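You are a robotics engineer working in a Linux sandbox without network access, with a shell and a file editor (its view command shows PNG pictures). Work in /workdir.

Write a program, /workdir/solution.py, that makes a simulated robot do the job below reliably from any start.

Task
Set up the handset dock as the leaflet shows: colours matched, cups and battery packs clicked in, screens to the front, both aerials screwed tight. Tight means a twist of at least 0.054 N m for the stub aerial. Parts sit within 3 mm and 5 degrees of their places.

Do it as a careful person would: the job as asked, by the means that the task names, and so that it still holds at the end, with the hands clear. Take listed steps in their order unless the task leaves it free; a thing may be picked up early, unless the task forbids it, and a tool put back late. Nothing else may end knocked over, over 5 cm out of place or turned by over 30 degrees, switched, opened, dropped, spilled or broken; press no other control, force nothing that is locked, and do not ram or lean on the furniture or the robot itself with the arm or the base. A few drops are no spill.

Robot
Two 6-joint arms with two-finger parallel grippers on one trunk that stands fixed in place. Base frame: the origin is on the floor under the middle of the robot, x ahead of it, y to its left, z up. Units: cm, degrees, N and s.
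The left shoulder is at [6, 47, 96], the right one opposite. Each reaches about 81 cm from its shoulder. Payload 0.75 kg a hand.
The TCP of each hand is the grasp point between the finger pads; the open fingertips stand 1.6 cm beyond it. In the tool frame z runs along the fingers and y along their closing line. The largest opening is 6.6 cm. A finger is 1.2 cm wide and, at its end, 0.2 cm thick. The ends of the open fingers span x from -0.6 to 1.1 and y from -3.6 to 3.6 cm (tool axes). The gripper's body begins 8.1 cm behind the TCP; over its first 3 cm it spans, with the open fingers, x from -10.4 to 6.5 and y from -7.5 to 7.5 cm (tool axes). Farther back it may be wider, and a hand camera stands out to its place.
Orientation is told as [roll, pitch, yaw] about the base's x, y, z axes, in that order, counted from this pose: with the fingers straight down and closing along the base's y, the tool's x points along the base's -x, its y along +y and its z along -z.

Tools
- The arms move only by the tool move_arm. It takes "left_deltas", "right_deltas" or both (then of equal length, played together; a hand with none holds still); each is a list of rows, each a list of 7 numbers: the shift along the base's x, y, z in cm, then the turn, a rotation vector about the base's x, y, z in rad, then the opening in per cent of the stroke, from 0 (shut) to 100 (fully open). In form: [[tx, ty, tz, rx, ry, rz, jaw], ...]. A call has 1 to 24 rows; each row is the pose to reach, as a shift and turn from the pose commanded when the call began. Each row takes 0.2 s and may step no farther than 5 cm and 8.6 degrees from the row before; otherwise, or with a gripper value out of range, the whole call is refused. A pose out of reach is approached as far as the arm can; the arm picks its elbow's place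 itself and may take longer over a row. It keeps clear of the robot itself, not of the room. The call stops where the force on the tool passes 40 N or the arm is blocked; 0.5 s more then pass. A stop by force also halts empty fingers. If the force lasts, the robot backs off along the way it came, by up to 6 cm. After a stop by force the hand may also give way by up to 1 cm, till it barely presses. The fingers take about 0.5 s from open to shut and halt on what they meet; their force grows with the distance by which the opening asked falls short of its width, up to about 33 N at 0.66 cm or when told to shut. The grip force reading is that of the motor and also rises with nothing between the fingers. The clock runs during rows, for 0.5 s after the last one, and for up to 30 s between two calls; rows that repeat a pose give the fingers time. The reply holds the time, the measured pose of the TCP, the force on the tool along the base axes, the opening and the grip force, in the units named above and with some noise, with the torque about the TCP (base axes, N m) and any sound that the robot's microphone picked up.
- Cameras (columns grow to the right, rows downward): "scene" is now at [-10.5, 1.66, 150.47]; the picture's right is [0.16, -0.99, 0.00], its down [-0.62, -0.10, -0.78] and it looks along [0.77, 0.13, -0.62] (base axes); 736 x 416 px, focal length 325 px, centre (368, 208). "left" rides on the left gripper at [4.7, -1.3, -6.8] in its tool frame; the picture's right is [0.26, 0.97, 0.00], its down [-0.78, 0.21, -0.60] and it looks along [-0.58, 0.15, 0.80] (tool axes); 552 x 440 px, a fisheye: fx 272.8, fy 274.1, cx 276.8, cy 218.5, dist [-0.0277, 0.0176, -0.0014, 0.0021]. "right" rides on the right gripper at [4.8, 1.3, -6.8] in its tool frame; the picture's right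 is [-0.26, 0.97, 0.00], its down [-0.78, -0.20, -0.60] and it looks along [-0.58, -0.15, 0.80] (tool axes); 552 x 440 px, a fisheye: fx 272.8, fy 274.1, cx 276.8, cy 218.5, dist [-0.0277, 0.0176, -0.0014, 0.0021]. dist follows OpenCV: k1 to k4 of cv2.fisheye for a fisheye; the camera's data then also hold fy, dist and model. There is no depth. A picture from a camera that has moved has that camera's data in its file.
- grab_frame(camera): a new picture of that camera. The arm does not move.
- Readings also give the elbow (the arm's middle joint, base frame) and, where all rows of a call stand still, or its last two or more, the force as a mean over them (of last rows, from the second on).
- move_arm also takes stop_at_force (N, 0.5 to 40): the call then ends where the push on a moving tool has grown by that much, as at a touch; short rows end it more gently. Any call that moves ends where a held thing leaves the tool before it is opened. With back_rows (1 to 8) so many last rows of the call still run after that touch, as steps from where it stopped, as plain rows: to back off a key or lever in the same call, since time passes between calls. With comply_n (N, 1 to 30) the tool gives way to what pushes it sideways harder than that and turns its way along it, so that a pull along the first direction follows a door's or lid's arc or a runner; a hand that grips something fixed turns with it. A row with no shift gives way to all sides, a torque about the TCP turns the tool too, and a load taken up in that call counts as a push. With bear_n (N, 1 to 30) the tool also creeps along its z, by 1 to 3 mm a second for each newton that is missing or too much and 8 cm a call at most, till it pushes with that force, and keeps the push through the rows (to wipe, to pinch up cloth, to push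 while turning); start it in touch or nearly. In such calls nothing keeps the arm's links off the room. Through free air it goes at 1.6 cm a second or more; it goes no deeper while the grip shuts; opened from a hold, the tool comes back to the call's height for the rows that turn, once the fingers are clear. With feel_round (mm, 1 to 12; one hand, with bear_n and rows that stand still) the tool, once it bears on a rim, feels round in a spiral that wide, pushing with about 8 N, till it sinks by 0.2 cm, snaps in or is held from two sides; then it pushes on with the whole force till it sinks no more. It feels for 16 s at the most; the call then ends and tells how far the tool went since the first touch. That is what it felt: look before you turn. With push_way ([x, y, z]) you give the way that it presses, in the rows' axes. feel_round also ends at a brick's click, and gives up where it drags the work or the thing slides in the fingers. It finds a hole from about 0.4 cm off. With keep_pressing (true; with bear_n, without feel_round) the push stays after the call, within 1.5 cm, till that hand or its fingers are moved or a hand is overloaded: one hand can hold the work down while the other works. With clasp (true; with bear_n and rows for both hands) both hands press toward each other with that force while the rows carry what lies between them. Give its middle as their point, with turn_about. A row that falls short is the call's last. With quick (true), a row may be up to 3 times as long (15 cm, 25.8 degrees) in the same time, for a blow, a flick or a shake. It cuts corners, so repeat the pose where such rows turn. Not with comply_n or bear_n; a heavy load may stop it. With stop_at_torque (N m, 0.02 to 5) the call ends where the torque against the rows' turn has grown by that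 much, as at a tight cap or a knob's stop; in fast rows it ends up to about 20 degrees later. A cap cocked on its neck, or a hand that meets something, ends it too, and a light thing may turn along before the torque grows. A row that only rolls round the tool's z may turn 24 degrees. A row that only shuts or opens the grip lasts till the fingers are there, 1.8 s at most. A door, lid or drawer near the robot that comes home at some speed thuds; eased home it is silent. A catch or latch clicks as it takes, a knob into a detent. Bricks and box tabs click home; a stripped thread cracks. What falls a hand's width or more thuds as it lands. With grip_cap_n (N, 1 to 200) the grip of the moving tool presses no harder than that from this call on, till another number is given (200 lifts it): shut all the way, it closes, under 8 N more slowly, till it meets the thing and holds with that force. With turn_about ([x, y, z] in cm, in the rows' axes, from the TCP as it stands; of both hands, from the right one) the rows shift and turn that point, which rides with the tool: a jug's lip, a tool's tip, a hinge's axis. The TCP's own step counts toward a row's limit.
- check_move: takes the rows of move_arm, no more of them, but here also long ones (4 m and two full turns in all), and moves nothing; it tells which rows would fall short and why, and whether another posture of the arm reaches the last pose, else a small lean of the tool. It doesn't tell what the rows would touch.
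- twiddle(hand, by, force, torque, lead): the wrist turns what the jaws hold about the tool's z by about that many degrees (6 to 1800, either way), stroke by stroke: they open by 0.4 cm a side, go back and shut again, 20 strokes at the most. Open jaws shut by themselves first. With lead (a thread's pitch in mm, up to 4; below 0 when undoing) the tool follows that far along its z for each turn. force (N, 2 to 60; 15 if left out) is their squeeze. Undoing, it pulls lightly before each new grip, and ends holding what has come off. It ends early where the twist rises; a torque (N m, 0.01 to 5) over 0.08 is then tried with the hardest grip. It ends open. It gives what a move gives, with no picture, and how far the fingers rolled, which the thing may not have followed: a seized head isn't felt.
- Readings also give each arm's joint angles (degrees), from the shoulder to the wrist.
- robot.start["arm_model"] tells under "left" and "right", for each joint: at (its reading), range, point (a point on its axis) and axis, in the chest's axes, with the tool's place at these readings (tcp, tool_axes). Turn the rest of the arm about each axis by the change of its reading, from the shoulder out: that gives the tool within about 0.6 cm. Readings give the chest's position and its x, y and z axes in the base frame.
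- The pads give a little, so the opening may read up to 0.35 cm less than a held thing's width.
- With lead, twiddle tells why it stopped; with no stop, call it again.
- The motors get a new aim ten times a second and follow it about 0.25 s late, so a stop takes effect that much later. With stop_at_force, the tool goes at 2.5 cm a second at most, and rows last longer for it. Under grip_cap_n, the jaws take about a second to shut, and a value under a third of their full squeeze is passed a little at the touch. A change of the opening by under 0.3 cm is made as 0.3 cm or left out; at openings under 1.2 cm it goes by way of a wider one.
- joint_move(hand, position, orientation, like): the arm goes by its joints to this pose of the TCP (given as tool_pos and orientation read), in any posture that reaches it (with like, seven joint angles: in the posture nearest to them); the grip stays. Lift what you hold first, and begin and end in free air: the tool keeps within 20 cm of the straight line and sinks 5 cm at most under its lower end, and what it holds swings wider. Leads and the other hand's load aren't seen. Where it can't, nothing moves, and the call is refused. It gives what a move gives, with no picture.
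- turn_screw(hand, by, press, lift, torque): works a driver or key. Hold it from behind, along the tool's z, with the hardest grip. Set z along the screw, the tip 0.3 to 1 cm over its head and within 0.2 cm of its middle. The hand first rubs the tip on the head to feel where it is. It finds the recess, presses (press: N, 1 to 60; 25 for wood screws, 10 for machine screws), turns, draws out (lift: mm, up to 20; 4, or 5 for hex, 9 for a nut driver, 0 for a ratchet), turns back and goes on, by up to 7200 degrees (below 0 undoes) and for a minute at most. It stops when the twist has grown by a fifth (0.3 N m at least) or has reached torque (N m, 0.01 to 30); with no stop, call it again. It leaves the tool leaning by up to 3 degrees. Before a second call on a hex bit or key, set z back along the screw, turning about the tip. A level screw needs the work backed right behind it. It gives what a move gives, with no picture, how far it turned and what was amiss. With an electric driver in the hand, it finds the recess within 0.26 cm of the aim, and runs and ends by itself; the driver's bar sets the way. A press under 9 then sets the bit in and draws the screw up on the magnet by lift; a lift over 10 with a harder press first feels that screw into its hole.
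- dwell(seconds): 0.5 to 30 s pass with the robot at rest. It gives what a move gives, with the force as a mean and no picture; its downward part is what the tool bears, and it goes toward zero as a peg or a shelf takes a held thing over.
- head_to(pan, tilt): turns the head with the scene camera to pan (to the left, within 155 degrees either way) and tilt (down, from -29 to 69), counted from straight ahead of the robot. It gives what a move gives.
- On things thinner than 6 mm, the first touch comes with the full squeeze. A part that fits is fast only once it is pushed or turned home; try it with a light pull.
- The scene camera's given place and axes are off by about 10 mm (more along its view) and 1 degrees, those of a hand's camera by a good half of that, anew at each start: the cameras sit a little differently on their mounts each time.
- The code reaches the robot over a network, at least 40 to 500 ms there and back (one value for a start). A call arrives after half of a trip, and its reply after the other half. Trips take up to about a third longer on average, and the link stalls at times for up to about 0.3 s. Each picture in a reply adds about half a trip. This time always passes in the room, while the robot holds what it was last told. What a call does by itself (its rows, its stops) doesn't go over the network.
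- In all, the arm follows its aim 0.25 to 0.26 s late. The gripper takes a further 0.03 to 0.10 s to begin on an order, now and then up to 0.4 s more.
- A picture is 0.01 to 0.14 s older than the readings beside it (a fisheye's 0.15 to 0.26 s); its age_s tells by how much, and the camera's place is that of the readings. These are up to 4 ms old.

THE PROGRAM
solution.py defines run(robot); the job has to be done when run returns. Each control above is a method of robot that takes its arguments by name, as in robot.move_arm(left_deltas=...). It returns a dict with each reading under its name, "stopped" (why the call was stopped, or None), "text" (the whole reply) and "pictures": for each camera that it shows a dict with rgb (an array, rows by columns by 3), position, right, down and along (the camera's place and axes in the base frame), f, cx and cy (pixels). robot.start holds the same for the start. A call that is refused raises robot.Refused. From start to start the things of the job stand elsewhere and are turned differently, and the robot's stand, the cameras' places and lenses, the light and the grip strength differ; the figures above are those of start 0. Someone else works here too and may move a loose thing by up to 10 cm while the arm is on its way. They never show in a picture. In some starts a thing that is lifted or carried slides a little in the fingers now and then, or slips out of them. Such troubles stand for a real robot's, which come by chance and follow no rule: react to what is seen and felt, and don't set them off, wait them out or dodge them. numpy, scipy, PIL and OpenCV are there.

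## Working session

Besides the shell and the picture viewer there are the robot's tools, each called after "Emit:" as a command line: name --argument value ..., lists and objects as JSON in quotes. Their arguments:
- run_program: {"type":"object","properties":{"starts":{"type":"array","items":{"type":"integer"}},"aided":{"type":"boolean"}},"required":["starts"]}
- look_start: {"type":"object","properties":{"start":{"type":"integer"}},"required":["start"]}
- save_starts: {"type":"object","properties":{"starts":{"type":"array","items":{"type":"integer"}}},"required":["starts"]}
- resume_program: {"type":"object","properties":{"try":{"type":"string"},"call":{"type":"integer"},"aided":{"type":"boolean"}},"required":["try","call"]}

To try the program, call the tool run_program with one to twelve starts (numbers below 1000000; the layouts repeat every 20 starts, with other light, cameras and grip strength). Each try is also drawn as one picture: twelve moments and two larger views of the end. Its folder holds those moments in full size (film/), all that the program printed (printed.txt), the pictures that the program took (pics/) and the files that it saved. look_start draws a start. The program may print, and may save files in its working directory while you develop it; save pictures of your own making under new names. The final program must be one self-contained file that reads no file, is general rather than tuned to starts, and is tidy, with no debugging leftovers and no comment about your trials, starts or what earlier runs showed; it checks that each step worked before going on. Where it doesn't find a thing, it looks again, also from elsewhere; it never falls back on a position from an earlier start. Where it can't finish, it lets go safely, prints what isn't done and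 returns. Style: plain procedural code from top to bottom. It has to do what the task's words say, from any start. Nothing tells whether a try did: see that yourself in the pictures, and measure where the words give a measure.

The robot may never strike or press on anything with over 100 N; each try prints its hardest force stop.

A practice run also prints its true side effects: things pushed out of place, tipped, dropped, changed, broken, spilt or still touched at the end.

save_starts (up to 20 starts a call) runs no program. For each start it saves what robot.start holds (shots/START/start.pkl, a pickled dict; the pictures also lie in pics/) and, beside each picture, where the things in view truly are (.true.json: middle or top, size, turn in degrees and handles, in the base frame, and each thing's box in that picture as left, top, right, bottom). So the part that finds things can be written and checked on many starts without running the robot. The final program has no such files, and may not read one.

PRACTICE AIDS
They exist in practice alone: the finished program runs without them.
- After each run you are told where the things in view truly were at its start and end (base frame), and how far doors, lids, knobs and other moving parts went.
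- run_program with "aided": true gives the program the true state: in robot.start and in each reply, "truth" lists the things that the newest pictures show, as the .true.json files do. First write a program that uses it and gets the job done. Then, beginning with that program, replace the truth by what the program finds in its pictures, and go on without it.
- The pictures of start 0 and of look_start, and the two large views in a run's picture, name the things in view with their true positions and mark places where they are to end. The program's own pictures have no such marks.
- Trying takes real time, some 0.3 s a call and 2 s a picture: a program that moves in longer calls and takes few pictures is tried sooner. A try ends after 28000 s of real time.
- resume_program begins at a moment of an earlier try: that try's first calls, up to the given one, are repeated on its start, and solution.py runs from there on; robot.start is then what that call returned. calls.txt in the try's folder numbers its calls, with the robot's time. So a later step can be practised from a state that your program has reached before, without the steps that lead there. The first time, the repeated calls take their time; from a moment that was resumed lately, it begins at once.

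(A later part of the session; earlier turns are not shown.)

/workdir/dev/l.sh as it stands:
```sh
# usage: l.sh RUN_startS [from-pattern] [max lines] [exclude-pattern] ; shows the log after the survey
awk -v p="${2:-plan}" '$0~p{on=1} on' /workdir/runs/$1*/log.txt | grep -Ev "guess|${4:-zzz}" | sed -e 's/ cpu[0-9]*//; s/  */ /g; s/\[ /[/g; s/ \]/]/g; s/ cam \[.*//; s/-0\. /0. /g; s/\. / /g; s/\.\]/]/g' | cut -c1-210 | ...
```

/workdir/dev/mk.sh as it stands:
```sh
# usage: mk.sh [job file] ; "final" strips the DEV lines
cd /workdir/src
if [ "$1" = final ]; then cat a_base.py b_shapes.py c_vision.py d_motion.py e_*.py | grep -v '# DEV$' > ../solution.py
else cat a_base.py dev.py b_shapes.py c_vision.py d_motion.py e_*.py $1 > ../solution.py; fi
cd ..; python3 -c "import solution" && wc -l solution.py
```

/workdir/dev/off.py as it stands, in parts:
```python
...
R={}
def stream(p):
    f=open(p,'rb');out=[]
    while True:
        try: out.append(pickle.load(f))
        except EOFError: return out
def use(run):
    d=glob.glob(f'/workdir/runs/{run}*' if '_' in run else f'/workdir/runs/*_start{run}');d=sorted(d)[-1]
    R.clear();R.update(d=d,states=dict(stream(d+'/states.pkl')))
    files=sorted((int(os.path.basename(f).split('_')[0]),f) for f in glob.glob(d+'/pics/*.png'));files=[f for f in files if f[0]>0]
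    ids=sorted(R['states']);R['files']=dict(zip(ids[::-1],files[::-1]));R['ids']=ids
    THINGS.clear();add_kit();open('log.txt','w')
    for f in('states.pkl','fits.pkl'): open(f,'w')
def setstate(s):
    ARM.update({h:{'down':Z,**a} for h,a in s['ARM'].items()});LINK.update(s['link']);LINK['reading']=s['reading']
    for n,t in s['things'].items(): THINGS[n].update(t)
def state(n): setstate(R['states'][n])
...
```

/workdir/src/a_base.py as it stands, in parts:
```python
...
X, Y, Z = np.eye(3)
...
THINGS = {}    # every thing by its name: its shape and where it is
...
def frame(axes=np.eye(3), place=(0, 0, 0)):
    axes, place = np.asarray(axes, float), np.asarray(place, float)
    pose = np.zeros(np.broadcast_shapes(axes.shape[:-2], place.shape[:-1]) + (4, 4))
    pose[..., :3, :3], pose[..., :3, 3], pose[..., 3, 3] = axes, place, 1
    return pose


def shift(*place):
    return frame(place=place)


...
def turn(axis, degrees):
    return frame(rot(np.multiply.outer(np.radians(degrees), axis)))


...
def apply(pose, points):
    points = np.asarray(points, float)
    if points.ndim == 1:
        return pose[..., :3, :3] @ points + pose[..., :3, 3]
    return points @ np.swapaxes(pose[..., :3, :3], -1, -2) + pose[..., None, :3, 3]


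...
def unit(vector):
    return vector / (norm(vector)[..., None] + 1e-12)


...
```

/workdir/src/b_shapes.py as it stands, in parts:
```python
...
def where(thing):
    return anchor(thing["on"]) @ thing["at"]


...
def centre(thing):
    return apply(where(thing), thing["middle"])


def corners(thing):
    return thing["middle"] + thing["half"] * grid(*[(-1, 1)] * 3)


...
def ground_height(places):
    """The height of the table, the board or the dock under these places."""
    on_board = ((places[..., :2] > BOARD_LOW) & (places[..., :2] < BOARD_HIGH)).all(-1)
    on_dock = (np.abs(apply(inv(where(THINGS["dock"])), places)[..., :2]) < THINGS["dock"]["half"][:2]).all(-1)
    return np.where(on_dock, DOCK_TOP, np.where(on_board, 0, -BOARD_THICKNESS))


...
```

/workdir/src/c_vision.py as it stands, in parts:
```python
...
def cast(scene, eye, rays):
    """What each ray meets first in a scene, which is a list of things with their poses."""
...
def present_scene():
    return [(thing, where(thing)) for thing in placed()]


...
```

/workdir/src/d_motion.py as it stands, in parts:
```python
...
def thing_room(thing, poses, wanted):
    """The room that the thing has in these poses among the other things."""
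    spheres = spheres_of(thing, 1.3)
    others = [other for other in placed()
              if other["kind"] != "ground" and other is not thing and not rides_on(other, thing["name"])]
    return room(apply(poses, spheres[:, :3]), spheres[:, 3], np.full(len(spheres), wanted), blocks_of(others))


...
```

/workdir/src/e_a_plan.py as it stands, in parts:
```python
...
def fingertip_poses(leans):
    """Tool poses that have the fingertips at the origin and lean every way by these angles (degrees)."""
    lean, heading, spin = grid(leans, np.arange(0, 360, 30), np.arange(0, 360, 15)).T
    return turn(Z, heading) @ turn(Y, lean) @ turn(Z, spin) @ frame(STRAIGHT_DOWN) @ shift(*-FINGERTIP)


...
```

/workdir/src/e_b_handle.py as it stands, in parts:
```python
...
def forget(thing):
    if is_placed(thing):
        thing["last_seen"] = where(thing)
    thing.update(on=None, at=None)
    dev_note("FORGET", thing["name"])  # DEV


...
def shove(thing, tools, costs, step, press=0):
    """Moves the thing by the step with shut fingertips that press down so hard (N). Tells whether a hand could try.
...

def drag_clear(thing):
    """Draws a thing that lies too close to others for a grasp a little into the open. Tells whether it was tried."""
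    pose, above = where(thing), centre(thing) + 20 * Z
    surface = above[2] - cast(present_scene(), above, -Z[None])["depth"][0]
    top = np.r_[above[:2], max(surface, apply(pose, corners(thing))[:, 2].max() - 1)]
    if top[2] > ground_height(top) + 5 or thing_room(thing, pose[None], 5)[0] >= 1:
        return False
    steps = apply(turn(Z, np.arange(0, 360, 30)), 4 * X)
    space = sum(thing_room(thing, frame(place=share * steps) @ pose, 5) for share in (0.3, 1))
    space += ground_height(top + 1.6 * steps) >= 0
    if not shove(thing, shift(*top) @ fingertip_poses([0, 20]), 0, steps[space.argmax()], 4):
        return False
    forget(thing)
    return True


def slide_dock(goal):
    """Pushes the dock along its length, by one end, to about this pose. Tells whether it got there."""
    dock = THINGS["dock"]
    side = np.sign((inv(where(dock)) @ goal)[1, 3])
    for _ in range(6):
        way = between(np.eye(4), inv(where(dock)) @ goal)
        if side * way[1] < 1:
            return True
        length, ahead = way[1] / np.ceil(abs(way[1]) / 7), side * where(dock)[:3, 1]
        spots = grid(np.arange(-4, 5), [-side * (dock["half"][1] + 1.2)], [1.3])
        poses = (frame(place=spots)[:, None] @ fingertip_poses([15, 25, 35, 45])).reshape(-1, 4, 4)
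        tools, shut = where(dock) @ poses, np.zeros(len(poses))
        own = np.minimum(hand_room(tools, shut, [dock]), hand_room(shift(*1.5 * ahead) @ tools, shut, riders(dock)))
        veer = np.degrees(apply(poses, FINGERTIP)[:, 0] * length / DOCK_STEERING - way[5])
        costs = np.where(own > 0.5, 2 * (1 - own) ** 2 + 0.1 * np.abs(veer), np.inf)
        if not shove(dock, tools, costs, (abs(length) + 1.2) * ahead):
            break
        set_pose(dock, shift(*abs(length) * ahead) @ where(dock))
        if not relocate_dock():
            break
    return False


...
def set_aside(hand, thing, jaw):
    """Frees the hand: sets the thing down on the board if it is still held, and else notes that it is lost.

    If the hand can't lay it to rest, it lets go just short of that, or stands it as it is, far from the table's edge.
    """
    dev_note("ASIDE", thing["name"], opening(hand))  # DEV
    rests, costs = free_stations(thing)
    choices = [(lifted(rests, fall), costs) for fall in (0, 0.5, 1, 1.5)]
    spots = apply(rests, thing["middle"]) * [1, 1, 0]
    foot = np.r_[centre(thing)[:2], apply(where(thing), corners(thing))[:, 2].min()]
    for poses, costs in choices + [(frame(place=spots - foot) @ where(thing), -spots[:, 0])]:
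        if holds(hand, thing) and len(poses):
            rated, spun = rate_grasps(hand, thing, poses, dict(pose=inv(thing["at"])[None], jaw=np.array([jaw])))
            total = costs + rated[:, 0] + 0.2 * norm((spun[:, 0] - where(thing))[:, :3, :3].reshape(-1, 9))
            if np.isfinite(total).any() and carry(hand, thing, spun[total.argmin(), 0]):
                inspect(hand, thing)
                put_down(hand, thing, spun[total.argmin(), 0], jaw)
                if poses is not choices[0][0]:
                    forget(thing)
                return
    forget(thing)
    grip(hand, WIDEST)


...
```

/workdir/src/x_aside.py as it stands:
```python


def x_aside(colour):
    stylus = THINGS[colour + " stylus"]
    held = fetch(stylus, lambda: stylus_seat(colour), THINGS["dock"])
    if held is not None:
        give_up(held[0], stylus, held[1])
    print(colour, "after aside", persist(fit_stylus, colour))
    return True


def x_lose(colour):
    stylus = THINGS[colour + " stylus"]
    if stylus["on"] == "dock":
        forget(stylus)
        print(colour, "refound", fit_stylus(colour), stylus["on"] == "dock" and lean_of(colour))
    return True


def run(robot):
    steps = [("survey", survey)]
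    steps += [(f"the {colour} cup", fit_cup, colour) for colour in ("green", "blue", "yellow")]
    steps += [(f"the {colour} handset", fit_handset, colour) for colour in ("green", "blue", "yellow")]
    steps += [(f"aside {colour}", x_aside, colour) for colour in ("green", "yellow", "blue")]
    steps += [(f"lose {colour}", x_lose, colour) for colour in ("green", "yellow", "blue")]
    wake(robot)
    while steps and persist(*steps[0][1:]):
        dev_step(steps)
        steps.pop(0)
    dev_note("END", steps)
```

```bash
cd /workdir && python3 - <<'E'
s=open('src/e_b_handle.py').read()
a=s.index('def drag_clear'); b=s.index('def slide_dock')
s=s[:a]+'''def drag_clear(thing):
    """Draws a thing that lies too close to others for a grasp a little into the open. Tells whether it was tried.

    The fingertips press on its middle or near an end; on a rod they come down a little behind its crest.
    """
    pose, steps = where(thing), apply(turn(Z, np.arange(0, 360, 30)), 4 * X)
    highest = apply(pose, corners(thing))[:, 2].max()
    if highest > ground_height(centre(thing)) + 5.5 or thing_room(thing, pose[None], 5)[0] >= 1:
        return False
    space = sum(thing_room(thing, frame(place=share * steps) @ pose, 5) for share in (0.3, 1))
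    space += ground_height(centre(thing) + 1.6 * steps) >= 0
    for step in steps[np.argsort(-space)[:3]]:
        for share in (0, 0.7, -0.7):
            above = apply(pose, thing["middle"] + share * thing["half"] * Z) + 20 * Z
            surface = above[2] - cast(present_scene(), above, -Z[None])["depth"][0]
            touch = np.r_[above[:2], max(surface, highest - 1)] - 0.35 * unit(step) * thing["is_rod"]
            if shove(thing, shift(*touch) @ fingertip_poses([0, 20, 35]), 0, step, 4):
                forget(thing)
                return True
    return False


'''+s[b:]
open('src/e_b_handle.py','w').write(s)
E
sh dev/mk.sh x_aside.py; cat > /tmp/pl.py <<'E'
import sys,time; sys.path.insert(0,'/workdir/dev')
from off import *
S.travel=lambda *a:False; S.rise=lambda *a:None; S.park=lambda *a:None
for run,col in (('046_start416','green'),('046_start3009','yellow')):
    use(run); st=stream(R['d']+'/steps.pkl'); setstate(st[-1][2]); t=THINGS[col+' stylus']
    t0=time.time(); print(S.drag_clear(t),time.time()-t0,open('log.txt').read()[:200])
E
cd dev; python3 /tmp/pl.py
```

```text
2596 solution.py
True 0.09008955955505371 [0 1613s cpu1] SHOVE green stylus right [ -4.77 -42.82   1.23] [4. 0. 0.] 0.02 z [ 0.    0.34 -0.94] x [-0.87  0.47  0.17]
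[0 1613s cpu1] FORGET green stylus

True 0.08941340446472168 [0 1619s cpu1] SHOVE yellow stylus right [ -4.62 -42.05   1.23] [ 3.46 -2.    0.  ] 0.02 z [ 0.    0.34 -0.94] x [-0.87  0.47  0.17]
[0 1619s cpu1] FORGET yellow stylus
```

Emit:
run_program --starts '[3009,416,533]' --aided true

```text
start 3009: the program ran to its end; ended at 1594 s after 839 calls; force stops 0; side effects: none; picture: runs/047_start3009/film.png
truly, at the start (base frame, cm): blue handset middle [59.0, 31.5, 76.9], turned -88.0 degrees; blue stylus middle [46.2, -34.9, 81.0], turned -90.0 degrees; green handset middle [57.9, 40.9, 76.9], turned 113.0 degrees; green stylus middle [46.2, -23.9, 81.0], turned -90.0 degrees; yellow handset middle [59.0, 23.0, 76.9], turned -89.0 degrees; yellow stylus middle [46.2, -29.4, 81.0], turned -90.0 degrees; blue cup middle [62.2, -33.3, 77.7], turned -124.0 degrees; battery pack middle [44.5, 26.0, 76.5], turned -93.0 degrees; green cup middle [63.0, -23.5, 77.7], turned -93.0 degrees; battery pack middle [44.5, 18.0, 76.5], turned -88.0 degrees; yellow cup middle [54.5, -29.5, 77.7], turned -88.0 degrees; battery pack middle [44.5, 10.0, 76.5], turned -86.0 degrees; stub aerial middle [53.5, -21.5, 80.2], turned -90.0 degrees; stub aerial middle [53.5, -37.5, 80.2], turned -90.0 degrees; charging dock middle [56.5, 1.0, 77.6], turned -90.0 degrees; dock board middle [53.0, 1.0, 76.4], turned -90.0 degrees
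truly, at the end (base frame, cm): blue handset middle [56.5, 12.0, 85.1], turned 90.0 degrees; blue stylus middle [53.1, 7.2, 81.3], turned -138.0 degrees; green handset middle [56.6, 2.0, 85.1], turned 90.0 degrees; green stylus middle [53.1, -3.1, 81.3], turned -116.0 degrees; yellow handset middle [56.5, -8.0, 85.1], turned 89.0 degrees; yellow stylus middle [52.6, -13.3, 81.3], turned -56.0 degrees; blue cup middle [56.5, 12.0, 79.9], turned -90.0 degrees; battery pack middle [58.4, 2.0, 85.8], turned 90.0 degrees; green cup middle [56.5, 2.0, 79.9], turned -90.0 degrees; battery pack middle [58.4, 12.0, 85.8], turned 91.0 degrees; yellow cup middle [56.5, -8.0, 79.9], turned -90.0 degrees; battery pack middle [58.4, -8.0, 85.8], turned 90.0 degrees; stub aerial middle [53.5, -21.5, 80.2], turned -90.0 degrees; stub aerial middle [53.5, -37.5, 80.2], turned -90.0 degrees; dock board middle [53.0, 1.0, 76.4], turned -90.0 degrees; charging dock middle [56.5, 1.0, 77.6], turned -90.0 degrees
truly, parts that move: left drawer of the table slides from 0 (shut) to 310 (open) mm: 0 at the start, 0 to 0 on the way, 0 at the end; right drawer of the table slides from 0 (shut) to 310 (open) mm: 0 at the start, 0 to 0 on the way, 0 at the end; brown mailer left front ear turns from 90 (shut) to 0 (open) degrees: -0 at the start, -0 to -0 on the way, -0 at the end
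At 993 s: the green stylus is set aside for a new grasp
At 1032 s: looking for the green stylus
At 1085 s: looking for the green stylus
green after aside True
At 1241 s: the yellow stylus is set aside for a new grasp
At 1278 s: looking for the yellow stylus
yellow after aside True
At 1375 s: the blue stylus is set aside for a new grasp
At 1406 s: looking for the blue stylus
blue after aside True
At 1497 s: looking for the green stylus
green refound True 3.86691915613966
At 1525 s: looking for the yellow stylus
yellow refound True 5.968624823041015
At 1559 s: looking for the blue stylus
blue refound True 4.836128751195642

start 416: the program ran to its end; ended at 1539 s after 881 calls; force stops 0; side effects: none; picture: runs/047_start416/film.png
truly, at the start (base frame, cm): blue handset middle [49.0, 36.5, 76.9], turned -88.0 degrees; blue stylus middle [36.2, -29.9, 81.0], turned -90.0 degrees; green handset middle [49.0, 45.0, 76.9], turned -92.0 degrees; green stylus middle [36.2, -18.9, 81.0], turned -90.0 degrees; yellow handset middle [49.0, 28.0, 76.9], turned -89.0 degrees; yellow stylus middle [36.2, -24.4, 81.0], turned -90.0 degrees; blue cup middle [53.0, -29.0, 77.7], turned -86.0 degrees; battery pack middle [34.5, 31.0, 76.5], turned -93.0 degrees; green cup middle [53.0, -18.5, 77.7], turned -93.0 degrees; battery pack middle [34.5, 23.0, 76.5], turned -88.0 degrees; yellow cup middle [44.5, -24.5, 77.7], turned -88.0 degrees; battery pack middle [34.5, 15.0, 76.5], turned -86.0 degrees; stub aerial middle [43.5, -16.5, 80.2], turned -90.0 degrees; stub aerial middle [43.5, -32.5, 80.2], turned -90.0 degrees; dock board middle [43.0, 6.0, 76.4], turned -90.0 degrees; charging dock middle [46.5, 6.0, 77.6], turned -90.0 degrees
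truly, at the end (base frame, cm): blue handset middle [46.5, 17.0, 85.1], turned 91.0 degrees; blue stylus middle [43.0, 12.0, 81.3], turned -2.0 degrees; green handset middle [46.5, 6.9, 85.1], turned 90.0 degrees; green stylus middle [43.2, 2.1, 81.3], turned -85.0 degrees; yellow handset middle [46.5, -3.0, 85.1], turned 89.0 degrees; yellow stylus middle [42.7, -8.0, 81.3], turned -86.0 degrees; blue cup middle [46.5, 17.0, 79.9], turned -90.0 degrees; battery pack middle [48.3, 7.0, 85.8], turned 90.0 degrees; green cup middle [46.5, 7.0, 79.9], turned -90.0 degrees; battery pack middle [48.4, 17.0, 85.8], turned 92.0 degrees; yellow cup middle [46.5, -3.0, 79.9], turned -90.0 degrees; battery pack middle [48.4, -3.0, 85.8], turned 89.0 degrees; stub aerial middle [43.5, -16.5, 80.2], turned -90.0 degrees; stub aerial middle [43.5, -32.5, 80.2], turned -90.0 degrees; charging dock middle [46.5, 6.0, 77.6], turned -90.0 degrees; dock board middle [43.0, 6.0, 76.4], turned -90.0 degrees
truly, parts that move: left drawer of the table slides from 0 (shut) to 310 (open) mm: 0 at the start, 0 to 0 on the way, 0 at the end; right drawer of the table slides from 0 (shut) to 310 (open) mm: 0 at the start, 0 to 0 on the way, 0 at the end
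At 140 s: looking for the blue stylus
At 309 s: stopped in row 1 (left hand): the held thing left the tool; the commanded pose is now the measured one
At 309 s: the green cup has left the fingers
At 319 s: looking for the green cup
At 914 s: the green stylus is set aside for a new grasp
At 951 s: looking for the green stylus
green after aside True
At 1083 s: the yellow stylus is set aside for a new grasp
At 1118 s: looking for the yellow stylus
At 1183 s: looking for the yellow stylus
At 1242 s: looking for the yellow stylus
yellow after aside True
At 1336 s: the blue stylus is set aside for a new grasp
At 1367 s: looking for the blue stylus
blue after aside True
At 1438 s: looking for the green stylus
green refound True 4.173517135503752
At 1472 s: looking for the yellow stylus
yellow refound True 4.481927095850816
At 1505 s: looking for the blue stylus
blue refound True 0.9428613551627186

start 533: the program ran to its end; ended at 2222 s after 1024 calls; force stops 0; side effects: none; picture: runs/047_start533/film.png
truly, at the start (base frame, cm): blue handset middle [49.0, 26.5, 76.9], turned -88.0 degrees; blue stylus middle [36.2, -39.9, 81.0], turned -90.0 degrees; green handset middle [49.0, 35.0, 76.9], turned -92.0 degrees; green stylus middle [36.2, -28.9, 81.0], turned -90.0 degrees; yellow handset middle [49.0, 18.0, 76.9], turned -89.0 degrees; yellow stylus middle [36.2, -34.4, 81.0], turned -90.0 degrees; blue cup middle [53.0, -39.0, 77.7], turned -86.0 degrees; battery pack middle [34.5, 21.0, 76.5], turned -93.0 degrees; green cup middle [53.0, -28.5, 77.7], turned -93.0 degrees; battery pack middle [34.5, 13.0, 76.5], turned -88.0 degrees; yellow cup middle [45.8, -34.3, 77.7], turned -112.0 degrees; battery pack middle [34.5, 5.0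, 76.5], turned -86.0 degrees; stub aerial middle [43.5, -26.5, 80.2], turned -90.0 degrees; stub aerial middle [43.5, -42.5, 80.2], turned -90.0 degrees; charging dock middle [46.5, -4.0, 77.6], turned -90.0 degrees; dock board middle [43.0, -4.0, 76.4], turned -90.0 degrees
truly, at the end (base frame, cm): blue handset middle [46.5, 7.0, 85.1], turned 89.0 degrees; blue stylus middle [42.6, 2.0, 81.3], turned 94.0 degrees; green handset middle [46.5, -3.0, 85.1], turned 90.0 degrees; green stylus middle [42.8, -8.3, 81.3], turned -106.0 degrees; yellow handset middle [46.5, -13.0, 85.1], turned 90.0 degrees; yellow stylus middle [42.7, -17.9, 81.3], turned 19.0 degrees; blue cup middle [46.5, 7.0, 79.9], turned -90.0 degrees; battery pack middle [48.4, -3.0, 85.8], turned 90.0 degrees; green cup middle [46.5, -3.0, 79.9], turned -90.0 degrees; battery pack middle [48.3, 7.0, 85.8], turned 89.0 degrees; yellow cup middle [46.5, -13.0, 79.9], turned -90.0 degrees; battery pack middle [48.4, -13.0, 85.7], turned 91.0 degrees; stub aerial middle [43.5, -26.5, 80.2], turned -92.0 degrees; stub aerial middle [43.5, -42.5, 80.2], turned -90.0 degrees; charging dock middle [46.5, -4.0, 77.6], turned -90.0 degrees; dock board middle [43.0, -4.0, 76.4], turned -90.0 degrees
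truly, parts that move: right drawer of the table slides from 0 (shut) to 310 (open) mm: 0 at the start, 0 to 0 on the way, 0 at the end; left drawer of the table slides from 0 (shut) to 310 (open) mm: 0 at the start, 0 to 0 on the way, 0 at the end
At 162 s: looking for the pack 3
At 881 s: the green stylus is set aside for a new grasp
At 920 s: looking for the green stylus
At 1128 s: looking for the green stylus
green after aside True
At 1352 s: the yellow stylus is set aside for a new grasp
At 1392 s: looking for the yellow stylus
At 1468 s: looking for the yellow stylus
At 1513 s: looking for the yellow stylus
At 1574 s: looking for the yellow stylus
At 1639 s: looking for the yellow stylus
yellow after aside True
At 1755 s: the blue stylus is set aside for a new grasp
At 1796 s: looking for the blue stylus
At 1869 s: looking for the blue stylus
At 1912 s: looking for the blue stylus
At 1970 s: looking for the blue stylus
At 2036 s: looking for the blue stylus
blue after aside True
At 2116 s: looking for the green stylus
green refound True 3.937891005415235
At 2145 s: looking for the yellow stylus
yellow refound True 3.861214731009923
At 2178 s: looking for the blue stylus
blue refound True 4.358689044293826
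```

```bash
cd /workdir && for r in 533 416; do grep "FOUND.*stylus\|SHOVE\|NOPICK.*stylus" runs/047_start$r/log.txt | head -n -3 | sed 's/ z \[.*//; s/ cpu[0-9]*//; s/ stylus//' | cut -c1-105; done
```

```text
[499 947s] FOUND green [ -4.5 -29.9] 0 0 0
[569 1128s] FOUND green [ -3.34 -31.2 ] 0 0 0
[579 1153s] FOUND green [ -4.35 -29.9 ] 0 0 0
[616 1254s] FOUND green [ -4.45 -29.99] 0.08 [ -4.45 -29.99   1.31] [0.96 0.04 0.28]
[699 1435s] FOUND yellow [ -2.25 -24.59] 0.2 [ -2.25 -24.59   0.51] [1.   0.   0.01]
[699 1435s] SHOVE yellow right [ -2.25 -24.24   0.87] [-0. -4.  0.] 0.02
[718 1487s] FOUND yellow [ -2.41 -24.93] 0.22 [ -2.41 -24.93   0.58] [1.   0.   0.02]
[718 1487s] SHOVE yellow right [ -2.41 -24.58   0.94] [-0. -4.  0.] 0.02
[738 1540s] FOUND yellow [ -2.18 -24.81] 0.2 [ -2.18 -24.81   0.51] [ 1.   -0.    0.02]
[738 1540s] SHOVE yellow right [ -2.18 -24.46   0.87] [-0. -4.  0.] 0.02
[759 1598s] FOUND yellow [ -1.88 -24.76] 0.24 [ -1.88 -24.76   0.56] [ 1.   -0.    0.02]
[791 1676s] FOUND yellow [-12.36 -11.93] 0.13 [-12.36 -11.93   0.48] [ 1.   -0.    0.02]
[859 1824s] FOUND blue [  2.46 -34.3 ] 0.05 [  2.46 -34.3    0.54] [1.   0.   0.02]
[889 1892s] FOUND blue [  0.17 -30.09] 0.13 [  0.17 -30.09   0.54] [1.   0.   0.02]
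[895 1908s] NOPICK blue 3.17
[907 1936s] FOUND blue [  0.14 -37.  ] 0.15 [  0.14 -37.     0.59] [ 1.   -0.    0.01]
[907 1936s] SHOVE blue right [ -0.16 -37.17   0.95] [3.46 2.   0.  ] 0.02
[928 1990s] FOUND blue [  1.39 -36.34] 0.05 [  1.39 -36.34   0.54] [ 1.   -0.    0.02]
[959 2060s] FOUND blue [  0.03 -29.94] 0.09 [  0.03 -29.94   0.52] [1.   0.   0.02]
[103 244s] FOUND blue [-10.18 -35.82] 1.0 [-10.18 -35.82   5.44] [-0.05 -0.03  1.  ]
[584 965s] FOUND green [ -3.31 -30.85] 0.26 [ -3.31 -30.85   0.5 ] [ 1.   -0.    0.02]
[688 1149s] FOUND yellow [ -3.38 -30.66] 0.14 [ -3.38 -30.66   0.55] [1.   0.   0.02]
[688 1149s] SHOVE yellow right [ -3.73 -30.66   0.91] [4. 0. 0.] -0.0
[710 1199s] FOUND yellow [ -0.09 -30.41] 0.21 [ -0.09 -30.41   0.53] [1.   0.   0.02]
[745 1264s] FOUND yellow [  0.03 -29.94] 0.09 [  0.03 -29.94   0.57] [ 1.   -0.    0.02]
[816 1390s] FOUND blue [ -0.31 -29.97] 0.15 [ -0.31 -29.97   0.57] [ 1.   -0.    0.02]
```

```bash
cd /workdir && python3 - <<'E'
def rep(f,a,b):
    s=open('src/'+f).read(); assert s.count(a)==1,(f,a,s.count(a)); open('src/'+f,'w').write(s.replace(a,b))
rep('e_b_handle.py','''    space += ground_height(centre(thing) + 1.6 * steps) >= 0
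''','''    space += (ground_height(centre(thing) + 1.6 * steps) >= 0) - 0.2 * thing["is_rod"] * np.abs(steps @ pose[:3, 2])
''')
rep('e_b_handle.py','''on a rod they come down a little behind its crest.''','''a rod they take sideways, from a little behind its crest.''')
rep('e_b_handle.py','''    for poses, costs in choices + [(frame(place=spots - foot) @ where(thing), -spots[:, 0])]:
''','''    choices.append((frame(place=spots - foot) @ where(thing), -spots[:, 0]))
    for rank, (poses, costs) in enumerate(choices):
''')
rep('e_b_handle.py','if poses is not choices[0][0]:','if rank:')
E
sh dev/mk.sh; cat > /tmp/pl.py <<'E'
import sys,time; sys.path.insert(0,'/workdir/dev')
from off import *
S.travel=lambda *a:False; S.rise=lambda *a:None; S.park=lambda *a:None
for run,col,n in (('046_start416','green',0),('046_start3009','yellow',0),('047_start533','yellow',712),('046_start416','yellow',560)):
    use(run); t=THINGS[col+' stylus']
    if n: state(min(i for i in R['ids'] if i>=n)); t['at']=t['last_seen']
    else: setstate(stream(R['d']+'/steps.pkl')[-1][2])
    print(centre(t),where(t)[:3,2],S.drag_clear(t),open('log.txt').read()[14:90])
E
cd dev; python3 /tmp/pl.py; cd ..; sh dev/mk.sh final; python3 dev/lint.py | grep -v "shadows\|unused local" | cut -c1-300; grep -n "dev_\|DEV" solution.py | head -3; awk 'length>120' solution.py | head; cp -r src keep/src_b048; cp solution.py keep/final_048.py
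```

```text
2567 solution.py
[ -2.46 -39.93   0.63] [-0.56 -0.83  0.02] True  SHOVE green stylus right [ -4.77 -42.82   1.23] [4. 0. 0.] 0.02 z [ 0.    0
[ -2.22 -39.43   0.62] [-0.6  -0.8   0.03] True  SHOVE yellow stylus right [ -4.62 -42.05   1.23] [ 3.46 -2.    0.  ] 0.02 z
[ -2.25 -24.59   0.51] [-0.79  0.61  0.01] True  SHOVE yellow stylus right [ -2.07 -24.29   0.87] [-2.   -3.46  0.  ] 0.02 z
[ -2.32 -24.57   0.69] [-0.83  0.56  0.02] True SHOVE yellow stylus right [ -2.14 -24.27   1.05] [-2.   -3.46  0.  ] 0.02 z 
2400 solution.py
unused globals ['run']
default never used socket_error point
long [120, 120, 120, 120, 120, 120, 120, 120, 120, 120, 120, 120] 0 0
[]
```

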